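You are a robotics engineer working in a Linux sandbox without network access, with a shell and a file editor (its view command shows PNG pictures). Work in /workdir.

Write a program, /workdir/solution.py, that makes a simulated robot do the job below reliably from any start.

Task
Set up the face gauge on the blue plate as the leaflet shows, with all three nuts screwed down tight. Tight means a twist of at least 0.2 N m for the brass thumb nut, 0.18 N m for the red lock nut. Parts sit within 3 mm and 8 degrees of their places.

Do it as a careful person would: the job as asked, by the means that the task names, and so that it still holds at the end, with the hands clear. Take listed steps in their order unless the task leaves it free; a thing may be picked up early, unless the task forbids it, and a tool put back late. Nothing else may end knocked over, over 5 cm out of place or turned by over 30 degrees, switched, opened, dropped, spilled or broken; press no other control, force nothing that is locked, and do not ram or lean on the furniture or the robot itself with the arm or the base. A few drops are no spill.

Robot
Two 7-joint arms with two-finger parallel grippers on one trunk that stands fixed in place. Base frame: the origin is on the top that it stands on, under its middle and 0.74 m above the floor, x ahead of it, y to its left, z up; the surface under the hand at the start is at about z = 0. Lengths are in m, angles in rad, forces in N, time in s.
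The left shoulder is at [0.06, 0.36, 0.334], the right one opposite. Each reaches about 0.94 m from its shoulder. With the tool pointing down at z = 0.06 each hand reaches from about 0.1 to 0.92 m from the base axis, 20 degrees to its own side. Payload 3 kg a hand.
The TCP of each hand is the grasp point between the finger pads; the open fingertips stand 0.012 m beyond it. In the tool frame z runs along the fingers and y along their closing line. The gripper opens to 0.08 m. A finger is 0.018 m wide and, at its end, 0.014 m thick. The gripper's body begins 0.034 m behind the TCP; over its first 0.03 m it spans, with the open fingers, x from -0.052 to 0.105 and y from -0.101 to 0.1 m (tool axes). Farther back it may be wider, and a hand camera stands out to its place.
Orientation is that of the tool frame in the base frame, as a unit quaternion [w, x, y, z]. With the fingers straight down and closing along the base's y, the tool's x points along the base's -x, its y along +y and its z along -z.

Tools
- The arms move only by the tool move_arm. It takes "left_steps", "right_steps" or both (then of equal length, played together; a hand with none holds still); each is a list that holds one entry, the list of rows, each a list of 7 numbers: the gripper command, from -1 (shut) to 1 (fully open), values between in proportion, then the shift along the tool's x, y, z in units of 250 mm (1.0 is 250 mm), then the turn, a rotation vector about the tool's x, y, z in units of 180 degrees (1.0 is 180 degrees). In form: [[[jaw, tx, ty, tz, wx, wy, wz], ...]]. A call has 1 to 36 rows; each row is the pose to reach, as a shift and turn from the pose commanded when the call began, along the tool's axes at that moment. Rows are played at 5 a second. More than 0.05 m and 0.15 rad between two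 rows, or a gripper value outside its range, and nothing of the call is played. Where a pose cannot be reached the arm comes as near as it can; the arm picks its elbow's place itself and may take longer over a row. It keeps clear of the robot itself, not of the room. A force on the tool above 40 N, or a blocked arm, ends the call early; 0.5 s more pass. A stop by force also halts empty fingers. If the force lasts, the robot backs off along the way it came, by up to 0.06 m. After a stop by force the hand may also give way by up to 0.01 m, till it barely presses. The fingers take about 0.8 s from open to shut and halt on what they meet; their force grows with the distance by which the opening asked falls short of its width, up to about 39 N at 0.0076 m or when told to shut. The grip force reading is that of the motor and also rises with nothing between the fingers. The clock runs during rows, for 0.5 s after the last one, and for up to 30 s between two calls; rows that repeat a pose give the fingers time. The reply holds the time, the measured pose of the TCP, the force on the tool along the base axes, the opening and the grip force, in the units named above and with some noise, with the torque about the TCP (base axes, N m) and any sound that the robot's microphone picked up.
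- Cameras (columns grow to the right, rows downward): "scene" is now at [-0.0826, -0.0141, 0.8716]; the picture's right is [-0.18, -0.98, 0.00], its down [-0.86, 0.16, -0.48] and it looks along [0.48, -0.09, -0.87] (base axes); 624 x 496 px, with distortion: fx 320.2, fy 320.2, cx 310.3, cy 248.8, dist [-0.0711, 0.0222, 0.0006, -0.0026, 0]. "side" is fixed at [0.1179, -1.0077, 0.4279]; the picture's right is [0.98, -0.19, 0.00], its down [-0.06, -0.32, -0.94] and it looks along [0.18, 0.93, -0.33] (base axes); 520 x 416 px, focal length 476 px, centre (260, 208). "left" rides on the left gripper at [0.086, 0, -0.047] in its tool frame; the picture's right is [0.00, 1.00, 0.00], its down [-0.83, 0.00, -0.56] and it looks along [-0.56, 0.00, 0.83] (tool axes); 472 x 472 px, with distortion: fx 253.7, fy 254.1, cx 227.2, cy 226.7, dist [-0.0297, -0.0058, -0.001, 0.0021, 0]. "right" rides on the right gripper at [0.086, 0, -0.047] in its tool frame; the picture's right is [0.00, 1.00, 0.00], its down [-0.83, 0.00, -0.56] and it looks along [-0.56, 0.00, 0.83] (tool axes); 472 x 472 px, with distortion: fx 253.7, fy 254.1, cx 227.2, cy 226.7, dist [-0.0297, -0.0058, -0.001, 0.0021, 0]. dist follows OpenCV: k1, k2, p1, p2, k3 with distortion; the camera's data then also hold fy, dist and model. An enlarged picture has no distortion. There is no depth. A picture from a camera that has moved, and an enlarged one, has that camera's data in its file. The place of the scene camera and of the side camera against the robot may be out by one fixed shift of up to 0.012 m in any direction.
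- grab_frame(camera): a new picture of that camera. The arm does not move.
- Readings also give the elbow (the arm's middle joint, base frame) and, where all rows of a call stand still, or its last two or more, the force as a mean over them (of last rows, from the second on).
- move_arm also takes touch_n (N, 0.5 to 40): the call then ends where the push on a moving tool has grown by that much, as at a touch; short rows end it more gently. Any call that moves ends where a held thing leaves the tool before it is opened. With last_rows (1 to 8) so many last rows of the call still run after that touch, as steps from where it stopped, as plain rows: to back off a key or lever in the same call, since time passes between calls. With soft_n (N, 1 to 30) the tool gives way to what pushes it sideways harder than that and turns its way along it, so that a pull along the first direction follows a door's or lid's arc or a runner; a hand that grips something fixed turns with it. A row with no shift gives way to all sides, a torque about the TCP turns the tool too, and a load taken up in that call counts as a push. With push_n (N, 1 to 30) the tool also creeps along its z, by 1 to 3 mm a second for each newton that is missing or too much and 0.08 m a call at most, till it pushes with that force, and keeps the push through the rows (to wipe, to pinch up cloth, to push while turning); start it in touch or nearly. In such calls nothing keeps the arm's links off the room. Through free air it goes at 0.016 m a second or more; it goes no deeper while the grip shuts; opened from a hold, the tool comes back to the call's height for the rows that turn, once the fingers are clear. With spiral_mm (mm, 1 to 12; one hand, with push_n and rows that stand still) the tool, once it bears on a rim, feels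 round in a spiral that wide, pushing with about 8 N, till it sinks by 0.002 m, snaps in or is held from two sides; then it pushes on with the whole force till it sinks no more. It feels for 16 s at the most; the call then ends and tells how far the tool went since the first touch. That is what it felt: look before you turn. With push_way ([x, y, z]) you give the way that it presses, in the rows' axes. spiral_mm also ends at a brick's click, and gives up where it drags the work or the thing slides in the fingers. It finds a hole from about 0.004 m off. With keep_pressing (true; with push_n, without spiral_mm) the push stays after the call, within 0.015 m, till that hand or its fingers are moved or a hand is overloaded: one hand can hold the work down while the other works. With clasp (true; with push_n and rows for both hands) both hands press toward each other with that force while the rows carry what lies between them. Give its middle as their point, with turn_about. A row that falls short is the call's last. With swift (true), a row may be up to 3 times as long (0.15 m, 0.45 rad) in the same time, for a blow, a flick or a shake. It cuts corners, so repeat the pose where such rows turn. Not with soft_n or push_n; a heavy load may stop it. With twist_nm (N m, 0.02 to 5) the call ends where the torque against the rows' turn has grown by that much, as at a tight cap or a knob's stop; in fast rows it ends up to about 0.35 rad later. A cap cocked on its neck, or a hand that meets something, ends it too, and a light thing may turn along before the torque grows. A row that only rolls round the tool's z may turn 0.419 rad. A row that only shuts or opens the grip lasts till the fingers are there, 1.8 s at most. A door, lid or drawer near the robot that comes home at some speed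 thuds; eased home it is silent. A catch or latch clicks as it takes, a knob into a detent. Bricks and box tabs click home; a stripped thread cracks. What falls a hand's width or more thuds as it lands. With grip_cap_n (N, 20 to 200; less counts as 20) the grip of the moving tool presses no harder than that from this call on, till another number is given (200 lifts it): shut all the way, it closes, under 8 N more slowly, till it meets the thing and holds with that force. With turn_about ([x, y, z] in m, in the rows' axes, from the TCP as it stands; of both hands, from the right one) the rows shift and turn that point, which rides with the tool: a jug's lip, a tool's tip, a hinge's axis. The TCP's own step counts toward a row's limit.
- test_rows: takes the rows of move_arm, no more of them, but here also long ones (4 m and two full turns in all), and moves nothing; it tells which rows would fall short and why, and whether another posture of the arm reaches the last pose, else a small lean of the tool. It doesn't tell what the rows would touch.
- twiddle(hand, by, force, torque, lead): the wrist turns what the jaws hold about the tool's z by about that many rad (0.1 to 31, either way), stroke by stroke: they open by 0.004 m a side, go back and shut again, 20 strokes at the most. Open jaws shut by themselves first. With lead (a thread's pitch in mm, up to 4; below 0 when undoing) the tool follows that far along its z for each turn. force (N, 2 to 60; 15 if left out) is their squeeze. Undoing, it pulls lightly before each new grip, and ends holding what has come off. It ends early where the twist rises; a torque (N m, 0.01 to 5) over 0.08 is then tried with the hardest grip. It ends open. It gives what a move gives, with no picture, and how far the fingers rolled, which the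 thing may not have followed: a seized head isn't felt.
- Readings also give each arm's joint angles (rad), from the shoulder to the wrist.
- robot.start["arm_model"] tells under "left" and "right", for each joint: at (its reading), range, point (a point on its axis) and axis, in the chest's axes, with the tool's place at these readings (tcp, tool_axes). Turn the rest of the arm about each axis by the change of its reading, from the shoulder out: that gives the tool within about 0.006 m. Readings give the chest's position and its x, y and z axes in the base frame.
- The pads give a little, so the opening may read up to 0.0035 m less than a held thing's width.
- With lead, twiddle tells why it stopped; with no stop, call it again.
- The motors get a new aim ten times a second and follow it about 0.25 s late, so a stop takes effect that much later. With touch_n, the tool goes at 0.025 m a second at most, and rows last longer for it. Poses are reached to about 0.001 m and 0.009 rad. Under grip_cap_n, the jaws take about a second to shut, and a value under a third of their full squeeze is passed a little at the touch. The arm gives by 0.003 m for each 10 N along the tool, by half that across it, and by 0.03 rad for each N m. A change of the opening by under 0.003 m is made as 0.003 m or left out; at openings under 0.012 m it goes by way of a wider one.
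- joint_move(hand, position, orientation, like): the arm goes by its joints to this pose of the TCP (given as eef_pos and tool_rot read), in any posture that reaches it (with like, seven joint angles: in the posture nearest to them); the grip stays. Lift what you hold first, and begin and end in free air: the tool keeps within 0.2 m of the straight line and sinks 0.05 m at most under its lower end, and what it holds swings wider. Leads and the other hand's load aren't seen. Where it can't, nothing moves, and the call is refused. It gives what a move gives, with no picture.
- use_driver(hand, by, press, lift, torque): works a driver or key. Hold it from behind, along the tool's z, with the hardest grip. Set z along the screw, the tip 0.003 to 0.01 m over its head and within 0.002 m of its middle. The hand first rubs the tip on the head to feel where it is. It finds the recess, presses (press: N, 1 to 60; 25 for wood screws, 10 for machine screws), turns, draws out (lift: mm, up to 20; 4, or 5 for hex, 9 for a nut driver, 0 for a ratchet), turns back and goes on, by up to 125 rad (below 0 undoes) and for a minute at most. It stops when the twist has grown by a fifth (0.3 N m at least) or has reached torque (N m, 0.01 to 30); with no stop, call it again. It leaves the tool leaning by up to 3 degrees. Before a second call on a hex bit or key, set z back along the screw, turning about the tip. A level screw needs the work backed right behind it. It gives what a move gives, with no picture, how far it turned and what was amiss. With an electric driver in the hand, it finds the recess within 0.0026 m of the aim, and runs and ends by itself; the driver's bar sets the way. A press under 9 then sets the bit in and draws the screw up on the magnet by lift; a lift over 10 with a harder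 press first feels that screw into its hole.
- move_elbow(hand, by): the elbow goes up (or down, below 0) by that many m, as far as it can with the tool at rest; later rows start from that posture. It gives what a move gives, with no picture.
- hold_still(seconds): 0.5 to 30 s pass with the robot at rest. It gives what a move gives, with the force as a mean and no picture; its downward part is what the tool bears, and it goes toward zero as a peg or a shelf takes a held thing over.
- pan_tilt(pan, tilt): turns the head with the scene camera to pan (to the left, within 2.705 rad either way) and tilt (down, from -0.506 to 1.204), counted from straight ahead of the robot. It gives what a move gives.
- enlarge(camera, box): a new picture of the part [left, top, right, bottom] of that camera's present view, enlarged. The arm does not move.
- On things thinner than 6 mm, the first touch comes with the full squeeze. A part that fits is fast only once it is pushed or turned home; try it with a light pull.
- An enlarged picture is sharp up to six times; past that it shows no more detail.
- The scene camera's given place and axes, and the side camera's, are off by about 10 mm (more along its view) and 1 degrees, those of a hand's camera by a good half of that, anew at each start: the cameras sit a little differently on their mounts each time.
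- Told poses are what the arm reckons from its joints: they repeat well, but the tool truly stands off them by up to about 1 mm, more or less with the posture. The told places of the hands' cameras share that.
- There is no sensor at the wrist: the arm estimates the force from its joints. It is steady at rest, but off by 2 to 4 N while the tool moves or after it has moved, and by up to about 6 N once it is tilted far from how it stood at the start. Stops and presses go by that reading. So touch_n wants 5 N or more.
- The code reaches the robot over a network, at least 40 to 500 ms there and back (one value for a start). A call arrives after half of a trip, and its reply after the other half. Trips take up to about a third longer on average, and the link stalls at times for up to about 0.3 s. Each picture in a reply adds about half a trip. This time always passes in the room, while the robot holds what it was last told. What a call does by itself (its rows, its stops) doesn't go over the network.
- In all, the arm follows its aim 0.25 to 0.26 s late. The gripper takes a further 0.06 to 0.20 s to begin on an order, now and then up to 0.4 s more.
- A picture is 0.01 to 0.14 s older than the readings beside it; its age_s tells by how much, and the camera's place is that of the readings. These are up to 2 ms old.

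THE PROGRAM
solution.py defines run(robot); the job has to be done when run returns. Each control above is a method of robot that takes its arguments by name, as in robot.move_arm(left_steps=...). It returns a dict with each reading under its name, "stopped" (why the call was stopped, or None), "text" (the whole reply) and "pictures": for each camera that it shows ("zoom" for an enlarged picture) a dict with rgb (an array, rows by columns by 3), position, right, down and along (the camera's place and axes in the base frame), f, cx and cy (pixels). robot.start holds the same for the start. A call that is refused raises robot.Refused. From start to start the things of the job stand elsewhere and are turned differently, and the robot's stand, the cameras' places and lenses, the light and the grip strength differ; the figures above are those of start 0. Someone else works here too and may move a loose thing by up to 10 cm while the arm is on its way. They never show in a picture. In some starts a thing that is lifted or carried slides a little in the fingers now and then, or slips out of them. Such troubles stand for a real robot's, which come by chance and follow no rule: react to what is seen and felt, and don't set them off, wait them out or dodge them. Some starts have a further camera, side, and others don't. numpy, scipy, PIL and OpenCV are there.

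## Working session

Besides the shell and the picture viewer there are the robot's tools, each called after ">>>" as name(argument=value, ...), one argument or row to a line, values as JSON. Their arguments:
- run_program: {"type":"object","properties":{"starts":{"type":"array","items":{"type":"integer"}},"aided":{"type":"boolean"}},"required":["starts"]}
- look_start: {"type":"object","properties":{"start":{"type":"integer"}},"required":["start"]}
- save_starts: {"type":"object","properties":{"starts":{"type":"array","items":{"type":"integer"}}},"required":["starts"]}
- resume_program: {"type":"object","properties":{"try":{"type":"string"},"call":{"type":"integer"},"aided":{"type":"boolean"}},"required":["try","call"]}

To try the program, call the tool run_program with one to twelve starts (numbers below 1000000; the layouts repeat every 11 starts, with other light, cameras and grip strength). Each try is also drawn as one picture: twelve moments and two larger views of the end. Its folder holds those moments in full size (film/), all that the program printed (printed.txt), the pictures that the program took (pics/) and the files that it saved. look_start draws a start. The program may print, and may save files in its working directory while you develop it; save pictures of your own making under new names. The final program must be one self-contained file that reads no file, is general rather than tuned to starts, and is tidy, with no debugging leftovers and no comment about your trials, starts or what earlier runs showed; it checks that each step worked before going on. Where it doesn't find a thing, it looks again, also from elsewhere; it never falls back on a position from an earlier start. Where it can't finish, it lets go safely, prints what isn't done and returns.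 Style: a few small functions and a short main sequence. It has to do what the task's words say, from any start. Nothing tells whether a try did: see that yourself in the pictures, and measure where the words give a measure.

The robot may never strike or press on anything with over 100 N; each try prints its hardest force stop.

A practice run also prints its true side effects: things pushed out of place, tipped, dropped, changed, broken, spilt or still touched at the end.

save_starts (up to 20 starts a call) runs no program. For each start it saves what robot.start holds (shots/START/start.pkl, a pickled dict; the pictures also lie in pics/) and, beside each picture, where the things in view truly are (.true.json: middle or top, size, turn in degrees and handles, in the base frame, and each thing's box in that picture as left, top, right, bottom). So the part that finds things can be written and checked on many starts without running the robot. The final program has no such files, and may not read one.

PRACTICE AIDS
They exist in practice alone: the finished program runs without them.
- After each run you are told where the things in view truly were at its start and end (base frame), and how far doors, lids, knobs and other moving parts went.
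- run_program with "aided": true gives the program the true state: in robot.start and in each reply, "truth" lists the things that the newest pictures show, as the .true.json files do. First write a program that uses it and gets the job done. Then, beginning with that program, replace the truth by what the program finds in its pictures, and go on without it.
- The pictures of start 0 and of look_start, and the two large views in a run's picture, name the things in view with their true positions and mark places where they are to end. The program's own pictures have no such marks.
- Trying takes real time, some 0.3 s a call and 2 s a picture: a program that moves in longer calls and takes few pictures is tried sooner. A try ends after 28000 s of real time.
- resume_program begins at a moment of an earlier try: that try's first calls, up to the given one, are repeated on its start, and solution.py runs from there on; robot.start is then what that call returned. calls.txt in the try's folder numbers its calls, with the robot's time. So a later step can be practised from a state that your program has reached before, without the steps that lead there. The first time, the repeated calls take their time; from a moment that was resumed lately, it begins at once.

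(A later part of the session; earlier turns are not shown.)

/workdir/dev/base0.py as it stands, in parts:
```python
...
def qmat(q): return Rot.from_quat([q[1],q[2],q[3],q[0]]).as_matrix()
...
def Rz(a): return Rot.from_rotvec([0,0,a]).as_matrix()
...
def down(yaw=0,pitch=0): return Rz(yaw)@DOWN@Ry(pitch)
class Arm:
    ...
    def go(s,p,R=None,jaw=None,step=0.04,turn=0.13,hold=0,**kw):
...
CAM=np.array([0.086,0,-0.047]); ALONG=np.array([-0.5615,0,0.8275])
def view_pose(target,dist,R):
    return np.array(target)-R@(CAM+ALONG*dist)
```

View /workdir/view/a.png

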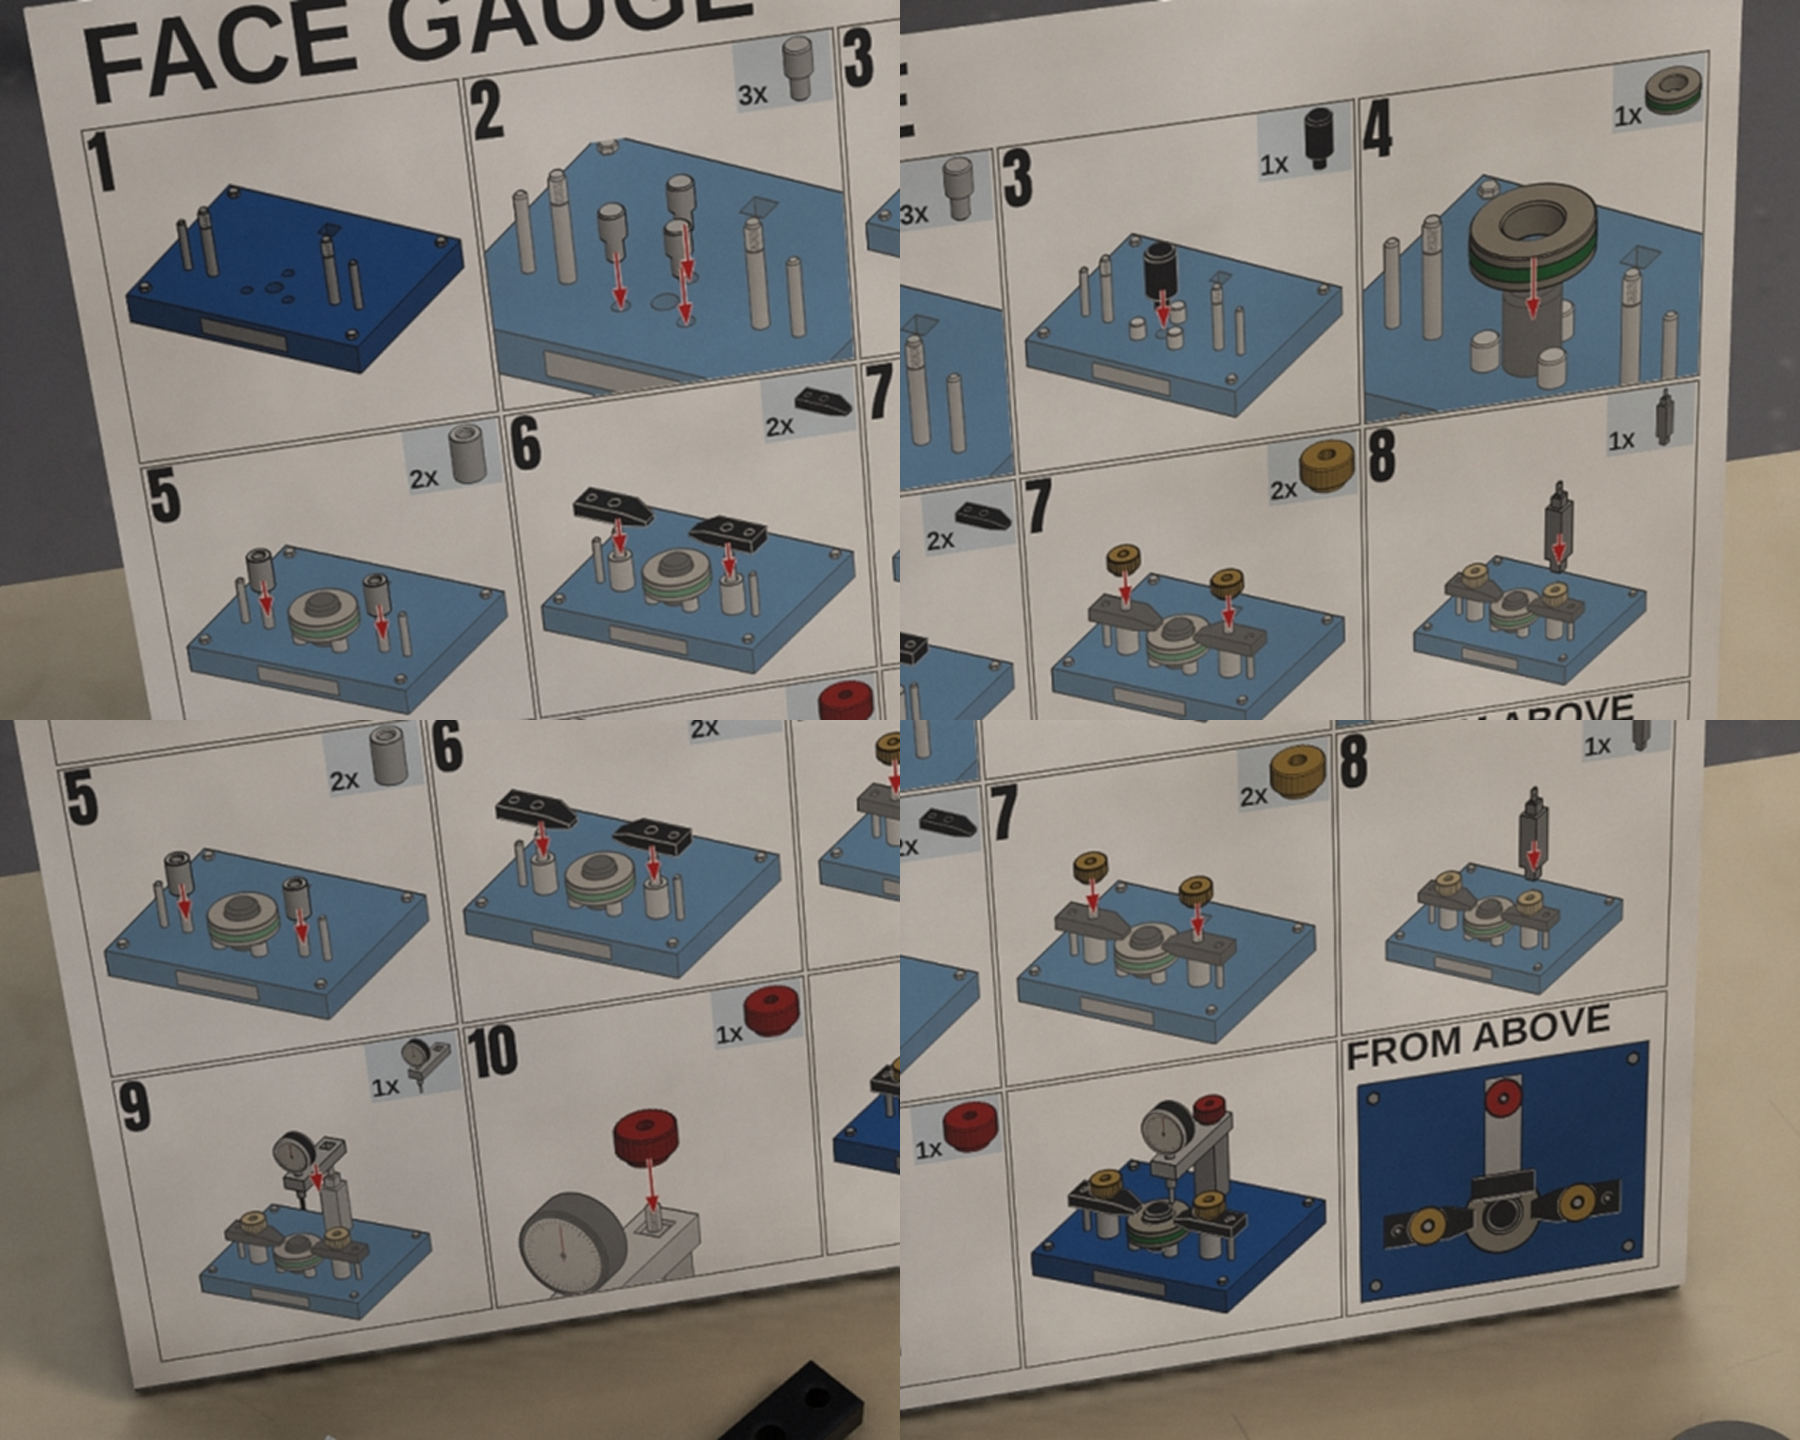

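```bash
cd /workdir; cat >> dev/base0.py <<'EOF'
def proj(pic,P):
    d=np.array(P)-pic['position']; z=d@pic['along']
    return pic['cx']+pic['f']*(d@pic['right'])/z, pic['cy']+pic['f']*(d@pic['down'])/z, z
SHOTS=[]
def shot(arm,target,size,tag=''):
    r=arm.r
    p=np.array(r[arm.name+'_eef_pos']);
    r0=arm.robot.hold_still(seconds=0.5)
    p=np.array(r0[arm.name+'_eef_pos']); R=qmat(r0[arm.name+'_tool_rot'])
    pic=dict(position=p+R@CAM,along=R@ALONG,right=R[:,1],down=R@np.array([-0.8275,0,-0.5615]),f=253.7,cx=227.2,cy=226.7)
    u,v,z=proj(pic,target); h=max(40,253.7*size/z/2)
    box=[int(max(0,u-h)),int(max(0,v-h)),int(min(472,u+h)),int(min(472,v+h))]
    r=arm.robot.enlarge(camera=arm.name,box=box)
    SHOTS.append(dict(tag=tag,pic=r['pictures']['zoom'],p=p,R=R,q=r0[arm.name+'_joint angles'],box=box,arm=arm.name))
    pickle.dump(SHOTS,open('shots.pkl','wb'))
def look(arm,target,dist,yaw,pitch,size,tag=''):
    R=down(yaw,pitch); p=view_pose(target,dist,R)
    arm.go(p,R)
    shot(arm,target,size,tag)
    print(tag,p.round(3),arm.r[arm.name+'_eef_pos'],arm.r[arm.name+'_joint angles'])
EOF
cat dev/base0.py > solution.py; cat >> solution.py <<'EOF'
def run(robot):
    L=Arm(robot,'left'); A=Arm(robot,'right')
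    L.go([0.35,0.45,0.35],down(0))
    A.go([0.42,-0.3,0.33],down(0))
    P=[0.32,-0.105,0.02]
    look(A,P,0.3,0,0.6,0.26,'plate top')
    look(A,P,0.3,0,0,0.26,'plate front')
    look(A,P,0.3,1.57,0,0.26,'plate right')
    look(A,P,0.3,1.57,0.6,0.26,'plate top2')
    look(A,P,0.3,0.8,-0.3,0.26,'plate low')
    look(A,P,0.3,0,0,0.26,'plate front')
    look(A,P,0.3,-1.57,0,0.26,'plate left')
    look(A,P,0.3,-0.8,0,0.26,'plate left')
    look(A,[0.462,-0.019,0.015],0.28,0,0.6,0.14,'dial top')
    look(A,[0.462,-0.019,0.015],0.25,0,0,0.14,'dial')
    look(A,[0.462,-0.019,0.015],0.25,1.2,0,0.14,'dial')
    look(A,[0.462,-0.019,0.015],0.25,0,0,0.14,'dial')
    look(A,[0.462,-0.019,0.015],0.25,-1.2,0,0.14,'dial')
    look(A,[0.307,0.102,0.056],0.28,0,0,0.14,'column')
    look(A,[0.307,0.102,0.056],0.28,1.2,-0.3,0.14,'column')
    look(A,[0.308,0.01,0.019],0.25,1.2,0,0.08,'pilot')
    look(A,[0.308,0.01,0.019],0.25,0,0,0.08,'pilot')
    look(A,[0.353,0.063,0.006],0.28,0,0.6,0.05,'button')
    look(A,[0.474,-0.173,0.006],0.22,0,0.6,0.08,'clamp')
    look(A,[0.474,-0.173,0.006],0.2,0,-0.2,0.08,'clamp')
    look(A,[0.416,-0.318,0.008],0.18,0,-0.2,0.05,'red')
    look(A,[0.447,-0.401,0.008],0.18,0,-0.2,0.08,'ring')
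    look(A,[0.382,-0.468,0.014],0.18,0,-0.2,0.05,'sleeve')
    look(A,[0.321,-0.401,0.008],0.18,0,0,0.05,'brass')
    A.go([0.35,-0.3,0.3],down(0))
    look(A,[0.204,-0.111,0.012],0.18,1.57,-0.2,0.05,'button')
    A.go([0.3,-0.2,0.3],down(1.57))
    A.go([0.3,-0.2,0.3],down(2.2,-0.6))
    robot.grab_frame(camera='right')
    robot.grab_frame(camera='side')
    robot.grab_frame(camera='scene')
EOF
```

```text
(no output)
```

>>> run_program(
  starts=[0],
)

```text
start 0: the program crashed; ended at 84 s after 71 calls; force stops 0; side effects: none; picture: runs/004_start0/film.png
truly, at the start (base frame, m): rest button middle [0.146, 0.073, 0.012], turned 83.0 degrees; rest button middle [0.204, -0.111, 0.012], turned -16.0 degrees; rest button middle [0.353, 0.063, 0.006], turned 91.0 degrees; centring pilot middle [0.308, 0.01, 0.019], turned 44.0 degrees; green-banded ring middle [0.447, -0.401, 0.008], turned -4.0 degrees; riser sleeve middle [0.29, -0.276, 0.014], turned -121.0 degrees; strap clamp middle [0.138, -0.066, 0.006], turned -81.0 degrees; riser sleeve middle [0.382, -0.468, 0.014], turned -30.0 degrees; strap clamp middle [0.474, -0.173, 0.006], turned -56.0 degrees; square column middle [0.307, 0.102, 0.056], turned -91.0 degrees; dial gauge middle [0.462, -0.019, 0.015], turned -128.0 degrees; brass thumb nut middle [0.321, -0.401, 0.008], turned 93.0 degrees; brass thumb nut middle [0.175, -0.157, 0.008], turned 173.0 degrees; red lock nut middle [0.416, -0.318, 0.008], turned -51.0 degrees; leaflet middle [0.628, -0.205, 0.133], turned -90.0 degrees; dial stand middle [0.425, 0.09, 0.025], turned -90.0 degrees
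truly, at the end (base frame, m): rest button middle [0.146, 0.073, 0.012], turned 83.0 degrees; rest button middle [0.204, -0.111, 0.012], turned -16.0 degrees; rest button middle [0.353, 0.063, 0.006], turned 91.0 degrees; centring pilot middle [0.308, 0.01, 0.019], turned 44.0 degrees; green-banded ring middle [0.447, -0.401, 0.008], turned -4.0 degrees; riser sleeve middle [0.29, -0.276, 0.014], turned -121.0 degrees; strap clamp middle [0.138, -0.066, 0.006], turned -81.0 degrees; riser sleeve middle [0.382, -0.468, 0.014], turned -30.0 degrees; strap clamp middle [0.474, -0.173, 0.006], turned -56.0 degrees; square column middle [0.307, 0.102, 0.056], turned -91.0 degrees; dial gauge middle [0.462, -0.019, 0.015], turned -128.0 degrees; brass thumb nut middle [0.321, -0.401, 0.008], turned 93.0 degrees; brass thumb nut middle [0.175, -0.157, 0.008], turned 173.0 degrees; red lock nut middle [0.416, -0.318, 0.008], turned -51.0 degrees; leaflet middle [0.631, -0.206, 0.133], turned -91.0 degrees
0.32  -0.023  0.221] [0.2877, 0.0141, 0.1878] [-0.52, -0.927, 1.534, 2.407, 0.906, 1.194, 1.538]
plate left [ 0.263 -0.046  0.221] [0.2449, -0.0297, 0.1954] [-0.222, -0.796, 1.353, 2.609, 0.789, 1.093, 0.866]
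dial top [ 0.508 -0.019  0.208] [0.458, 0.0903, 0.1621] [-1.812, -1.007, 2.3, 1.234, 0.644, 1.888, 0.108]
dial [ 0.408 -0.019  0.175] [0.3669, 0.0444, 0.136] [-1.045, -0.627, 1.986, 2.236, 0.634, 0.888, 0.098]
dial [ 0.442 -0.07   0.175] [0.4183, 0.0131, 0.1413] [-1.344, -0.461, 2.176, 2.231, 0.372, 0.805, -1.042]
dial [ 0.408 -0.019  0.175] [0.367, 0.0447, 0.1361] [-1.045, -0.628, 1.988, 2.232, 0.625, 0.894, 0.099]
dial [0.442 0.032 0.175] [0.3772, 0.1042, 0.1254] [-1.059, -0.93, 1.944, 1.998, 0.876, 1.1, 1.225]
column [0.236 0.102 0.241] [0.1608, 0.097, 0.1941] [-0.332, -0.497, 1.674, 2.334, 0.536, 1.011, 0.545]
column [ 0.263 -0.012  0.211] [0.231, -0.0002, 0.1806] [0.309, -0.297, 0.887, 2.763, 0.597, 0.532, -0.944]
pilot [ 0.288 -0.041  0.179] [0.2664, -0.0216, 0.1512] [-0.035, -0.089, 1.098, 2.634, -0.009, 0.7, -0.553]
pilot [0.254 0.01  0.179] [0.2142, 0.0109, 0.1462] [-0.262, -0.117, 1.478, 2.613, 0.082, 0.7, 0.726]
button [0.399 0.063 0.199] [0.3249, 0.12, 0.1472] [-1.517, -0.82, 2.321, 1.604, 0.663, 1.709, 0.23]
clamp [ 0.519 -0.173  0.139] [0.5313, -0.0545, 0.1168] [-1.915, -0.99, 2.262, 1.48, 0.539, 1.698, -0.15]
clamp [ 0.425 -0.173  0.117] [0.445, -0.096, 0.1016] [-1.253, -0.552, 2.047, 2.515, 0.791, 0.412, -0.298]
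red [ 0.381 -0.318  0.105] [0.4635, -0.2466, 0.1154] [-1.382, -0.365, 1.878, 2.709, 0.74, 0.271, -0.613]
ring [ 0.412 -0.401  0.105] [0.5254, -0.3089, 0.1254] [-1.737, -0.394, 2.005, 2.567, 0.719, 0.332, -0.785]
Traceback (most recent call last):
  File "solution.py", line 78, in run
    look(A,[0.382,-0.468,0.014],0.18,0,-0.2,0.05,'sleeve')
    ~~~~^^^^^^^^^^^^^^^^^^^^^^^^^^^^^^^^^^^^^^^^^^^^^^^^^^
  File "solution.py", line 49, in look
    shot(arm,target,size,tag)
    ~~~~^^^^^^^^^^^^^^^^^^^^^
  File "solution.py", line 43, in shot
    r=arm.robot.enlarge(camera=arm.name,box=box)
Refused: -71 is not a number from 0 to 472
```

View /workdir/view/a.png

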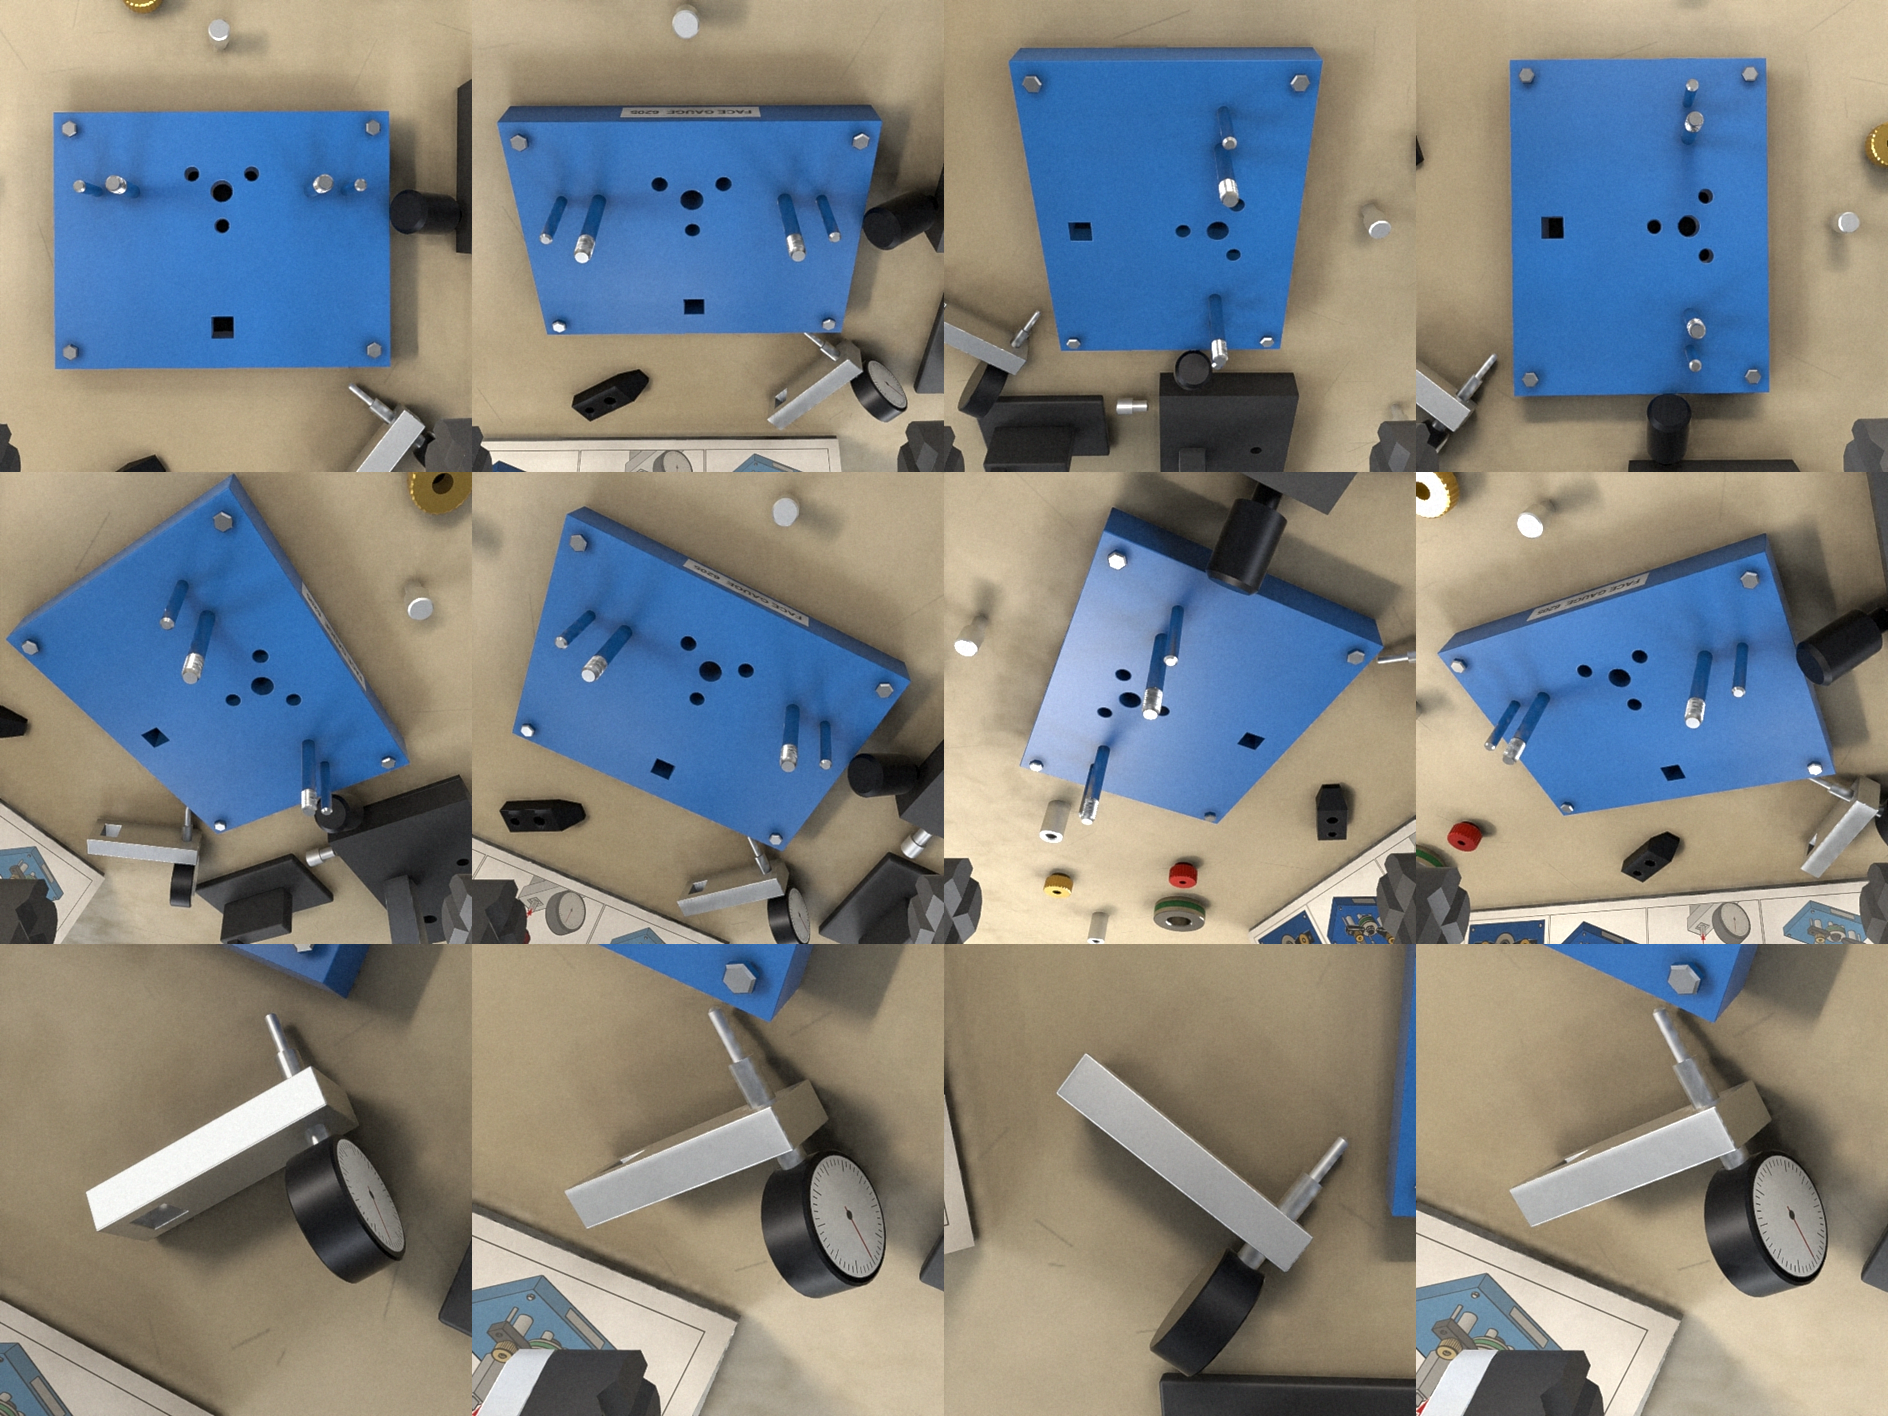

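```bash
cd /workdir; python3 - <<'EOF'
import pickle,numpy as np,cv2
S=pickle.load(open('runs/004_start0/shots.pkl','rb'))
ims=[cv2.resize(s['pic']['rgb'],(472,472)) for s in S[12:]]
ims+= [np.zeros_like(ims[0])]*2
cv2.imwrite('view/a.png',np.vstack([np.hstack(ims[i:i+4]) for i in (0,4,8)])[:,:,::-1])
EOF
```

```text
(no output)
```

View /workdir/view/a.png

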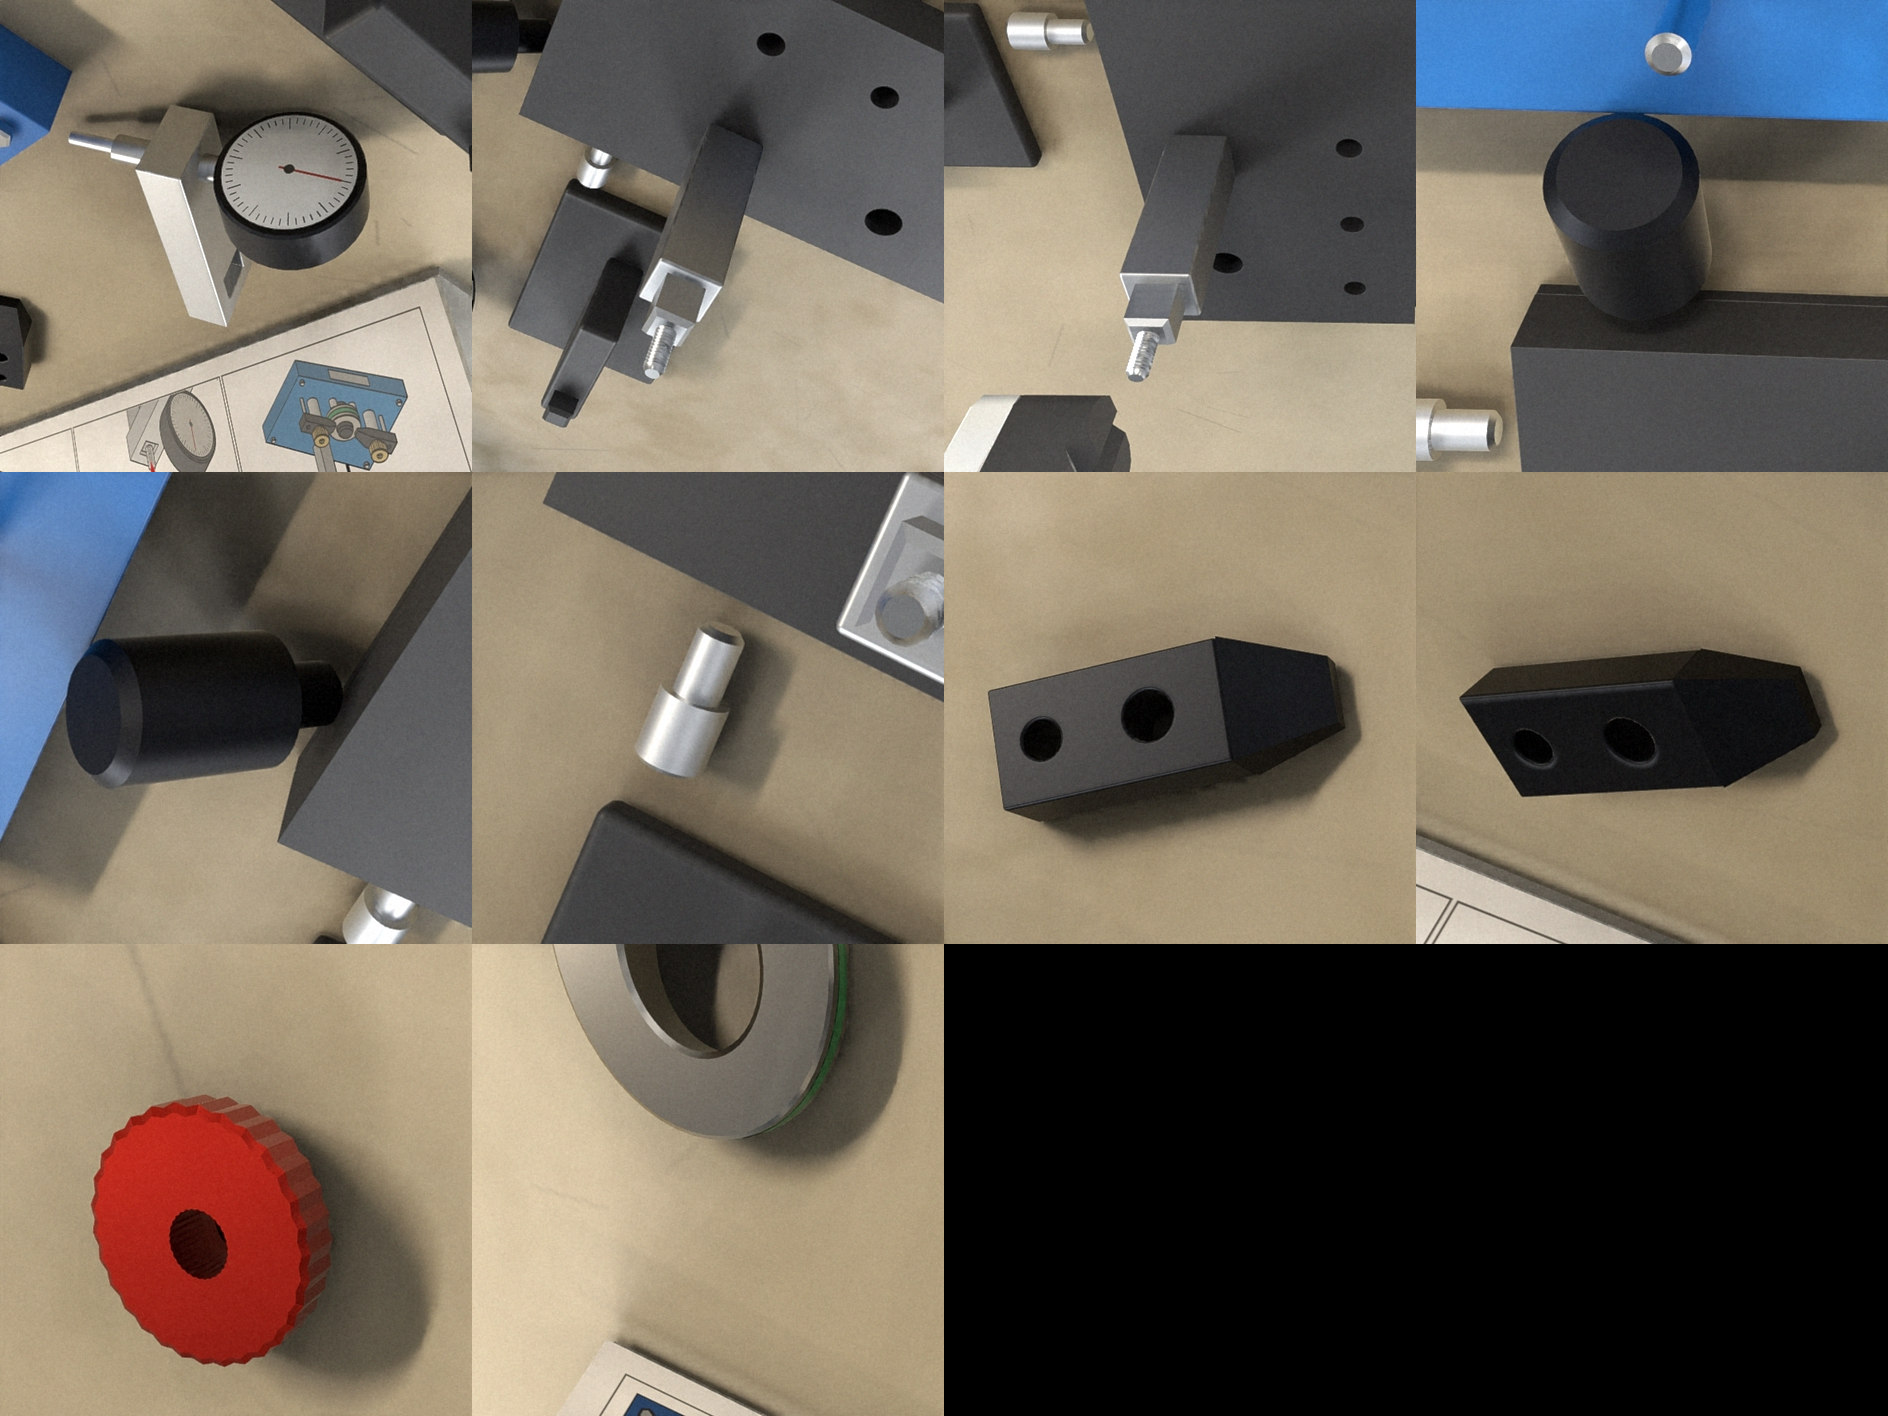

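View /workdir/runs/004_start0/film.png

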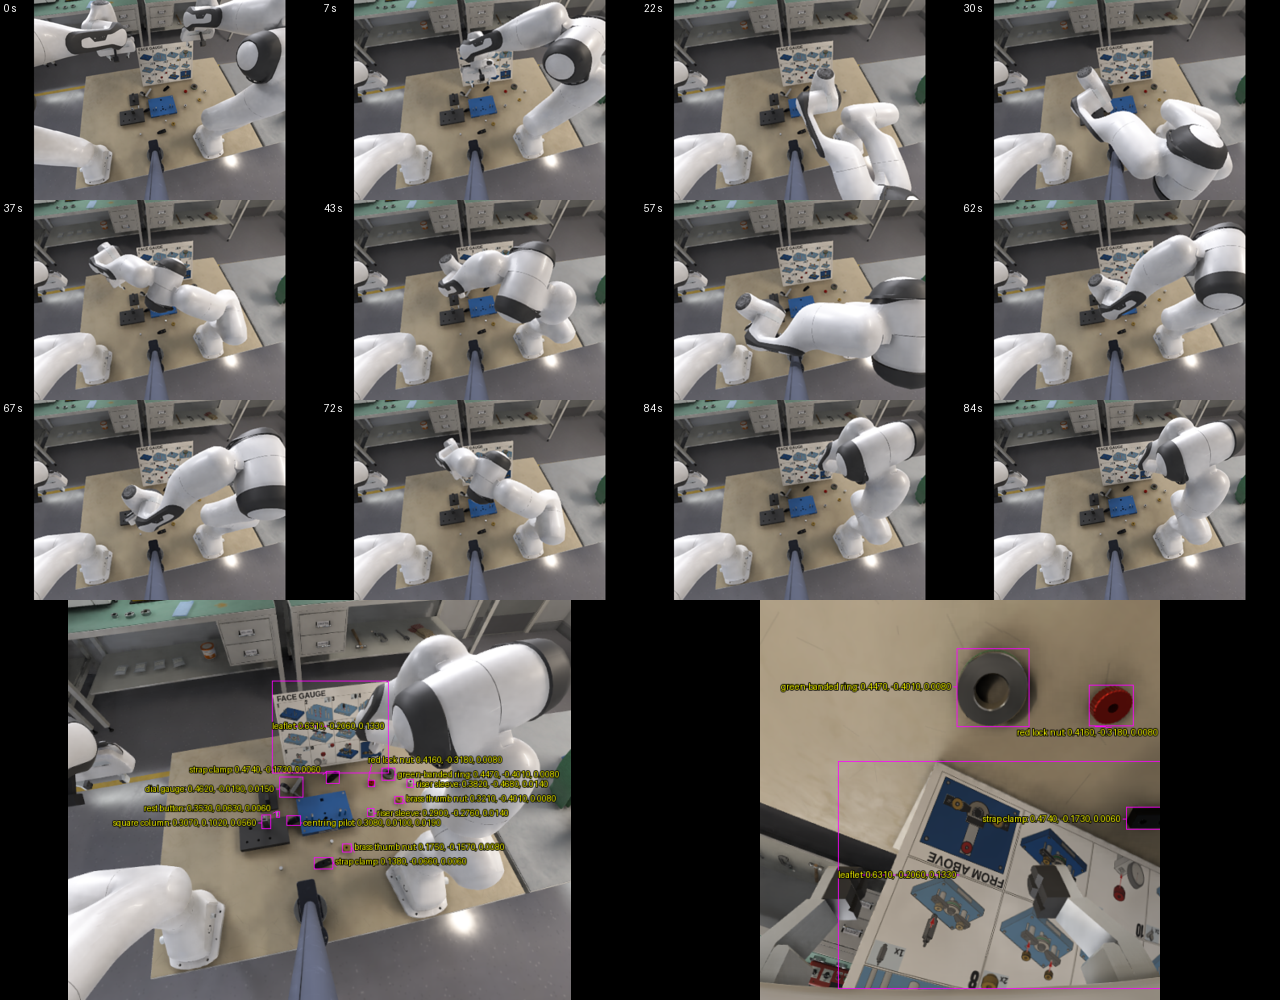

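```bash
cd /workdir
cat > dev/kin0.py <<'EOF'
BASES={'left':np.array([0.06,0.36,0.001]),'right':np.array([0.06,-0.36,0.001])}
LIM=np.array([[-2.862,2.862],[-1.727,1.727],[-2.862,2.862],[-3.036,-0.105],[-2.862,2.862],[0.018,3.717],[-2.862,2.862]])
def to_dh(name,q):
    q=np.array(q,float); f=q.copy(); f[...,3]=-q[...,3]; f[...,5]=np.pi-q[...,5]; f[...,6]=q[...,6]+np.pi/4
    if name=='left': f[...,[0,2,4,6]]*=-1
    return f
def from_dh(name,f):
    q=np.array(f,float)
    if name=='left': q[...,[0,2,4,6]]*=-1
    q[...,3]*=-1; q[...,5]=np.pi-q[...,5]; q[...,6]-=np.pi/4
    return q
DH=[(0,0.333,0),(0,0,-1),(0,0.316,1),(0.0825,0,1),(-0.0825,0.384,-1),(0,0,1),(0.088,0,1)]
def frames(name,f):
    f=np.array(f,float); T=np.broadcast_to(np.eye(4),f.shape[:-1]+(4,4)).copy(); T[...,:3,3]=BASES[name]; out=[]
    for i,(a,d,s) in enumerate(DH):
        c=1-abs(s); ct,st=np.cos(f[...,i]),np.sin(f[...,i]); A=np.zeros(f.shape[:-1]+(4,4))
        A[...,0,0]=ct;A[...,0,1]=-st;A[...,0,3]=a
        A[...,1,0]=st*c;A[...,1,1]=ct*c;A[...,1,2]=-s;A[...,1,3]=-s*d
        A[...,2,0]=st*s;A[...,2,1]=ct*s;A[...,2,2]=c;A[...,2,3]=c*d;A[...,3,3]=1
        T=T@A; out.append(T)
    E=np.eye(4); E[2,3]=0.207; E[:3,:3]=Rz(3*np.pi/4 if name=='right' else -3*np.pi/4)
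    out.append(T@E); return out
EOF
python3 - <<'EOF'
exec(open('dev/base0.py').read()); exec(open('dev/kin0.py').read())
for s in range(11):
    d=pickle.load(open(f'shots/{s}/start.pkl','rb'))
    for n in ('left','right'):
        T=frames(n,to_dh(n,d['arm_model'][n]['at']))[-1]
        print(s,n,((T[:3,3]-d[n+'_eef_pos'])*1000).round(1),Rot.from_matrix(T[:3,:3].T@qmat(d[n+'_tool_rot'])).as_rotvec().round(4), d['arm_model'][n]['point'][0])
S=pickle.load(open('runs/004_start0/shots.pkl','rb'))
for s in S[::3]:
    T=frames('right',to_dh('right',s['q']))[-1]; print(((T[:3,3]-s['p'])*1000).round(1),Rot.from_matrix(T[:3,:3].T@s['R']).as_rotvec().round(4), (s['R'].T@(s['pic']['position']-s['p'])).round(4),(s['R'].T@s['pic']['along']).round(4))
EOF
```

```text
0 left [ 0.  -0.2  0.1] [-0.0002  0.0002 -0.0014] [0.06, 0.36, 0.0]
0 right [-0.2 -0.3  0. ] [-0.     -0.      0.0002] [0.06, -0.36, 0.0]
1 left [-0.   0.2  0.1] [-0.0006 -0.0004 -0.0011] [0.06, 0.36, 0.0]
1 right [ 0.  -0.2  0. ] [ 0.0002  0.0004 -0.0007] [0.06, -0.36, 0.0]
2 left [ 0.1  0.3 -0.1] [0.0001 0.0005 0.0005] [0.06, 0.36, 0.0]
2 right [ 0.2 -0.1  0. ] [ 0.0002  0.001  -0.0011] [0.06, -0.36, 0.0]
3 left [-0.2  0.2  0.1] [ 0.     -0.0003 -0.0006] [0.06, 0.36, 0.0]
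3 right [ 0.  -0.  -0.1] [0.0005 0.0002 0.0007] [0.06, -0.36, 0.0]
4 left [ 0.1 -0.2 -0.2] [-0.0003 -0.0003  0.0002] [0.06, 0.36, 0.0]
4 right [-0.1 -0.1  0.1] [-0.0004 -0.     -0.0013] [0.06, -0.36, 0.0]
5 left [-0.1 -0.2  0.3] [-0.0009  0.0001 -0.0008] [0.06, 0.36, 0.0]
5 right [-0.1  0.1  0.1] [-0.0002 -0.0004  0.0002] [0.06, -0.36, 0.0]
6 left [ 0.1  0.2 -0.1] [ 0.0001 -0.     -0.0002] [0.06, 0.36, 0.0]
6 right [ 0.1 -0.  -0.1] [-0.0001 -0.0006  0.0001] [0.06, -0.36, 0.0]
7 left [-0.  -0.  -0.1] [-0.      0.0007  0.    ] [0.06, 0.36, 0.0]
7 right [ 0.1 -0.   0.1] [ 0.     -0.0002  0.0001] [0.06, -0.36, 0.0]
8 left [-0.1 -0.2 -0. ] [-0.0001  0.0003  0.0001] [0.06, 0.36, 0.0]
8 right [ 0.1 -0.1 -0. ] [-0.0005 -0.001   0.0001] [0.06, -0.36, 0.0]
9 left [ 0.  -0.1 -0.1] [-0.0003 -0.0005  0.0001] [0.06, 0.36, 0.0]
9 right [ 0.  -0.4 -0.1] [ 0.     -0.0005 -0.0002] [0.06, -0.36, 0.0]
10 left [-0.2 -0.  -0.1] [-0.      0.0001  0.0004] [0.06, 0.36, 0.0]
10 right [-0.1 -0.2 -0. ] [ 0.0001 -0.0005 -0.0009] [0.06, -0.36, 0.0]
[ 0.  -0.   0.2] [-0.0019  0.0012  0.001 ] [ 0.0851  0.0003 -0.0476] [-5.624e-01 -8.000e-04  8.269e-01]
[0.1 0.4 0.7] [-0.0022  0.0006  0.0003] [ 0.0858 -0.0005 -0.0474] [-5.627e-01  5.000e-04  8.267e-01]
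[ 0.  -0.1  0.1] [-0.0004  0.0001  0.0007] [ 0.0858  0.0005 -0.0472] [-5.624e-01 -4.000e-04  8.269e-01]
[0.1 0.2 0.3] [-0.0006  0.0001 -0.0003] [ 0.0854  0.0002 -0.0473] [-5.617e-01 -8.000e-04  8.274e-01]
[0.1 0.4 0.4] [ 0.0005 -0.0015 -0.0001] [ 0.0857  0.0005 -0.0476] [-5.608e-01 -1.000e-04  8.280e-01]
[0.2 0.2 0.1] [-0.0013  0.0014  0.0015] [ 0.0857 -0.0006 -0.0471] [-5.629e-01  7.000e-04  8.265e-01]
[0.3 0.1 0.2] [0.0007 0.0011 0.0014] [ 0.0854 -0.0002 -0.0476] [-0.5621  0.0014  0.8271]
[0.4 0.3 0.2] [ 0.0004  0.0017 -0.0011] [ 0.0853 -0.     -0.047 ] [-5.622e-01 -5.000e-04  8.270e-01]
```

>>> save_starts(
  starts=[11,12,22,33,1000,54321],
)

```text
shots/11: start.pkl, pics/000_scene.true.json, pics/000_right.true.json, pics/000_left.true.json, pics/000_side.true.json
shots/12: start.pkl, pics/000_scene.true.json, pics/000_right.true.json, pics/000_left.true.json, pics/000_side.true.json
shots/22: start.pkl, pics/000_scene.true.json, pics/000_right.true.json, pics/000_left.true.json, pics/000_side.true.json
shots/33: start.pkl, pics/000_scene.true.json, pics/000_right.true.json, pics/000_left.true.json, pics/000_side.true.json
shots/1000: start.pkl, pics/000_scene.true.json, pics/000_right.true.json, pics/000_left.true.json, pics/000_side.true.json
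shots/54321: start.pkl, pics/000_scene.true.json, pics/000_right.true.json, pics/000_left.true.json, pics/000_side.true.json
```

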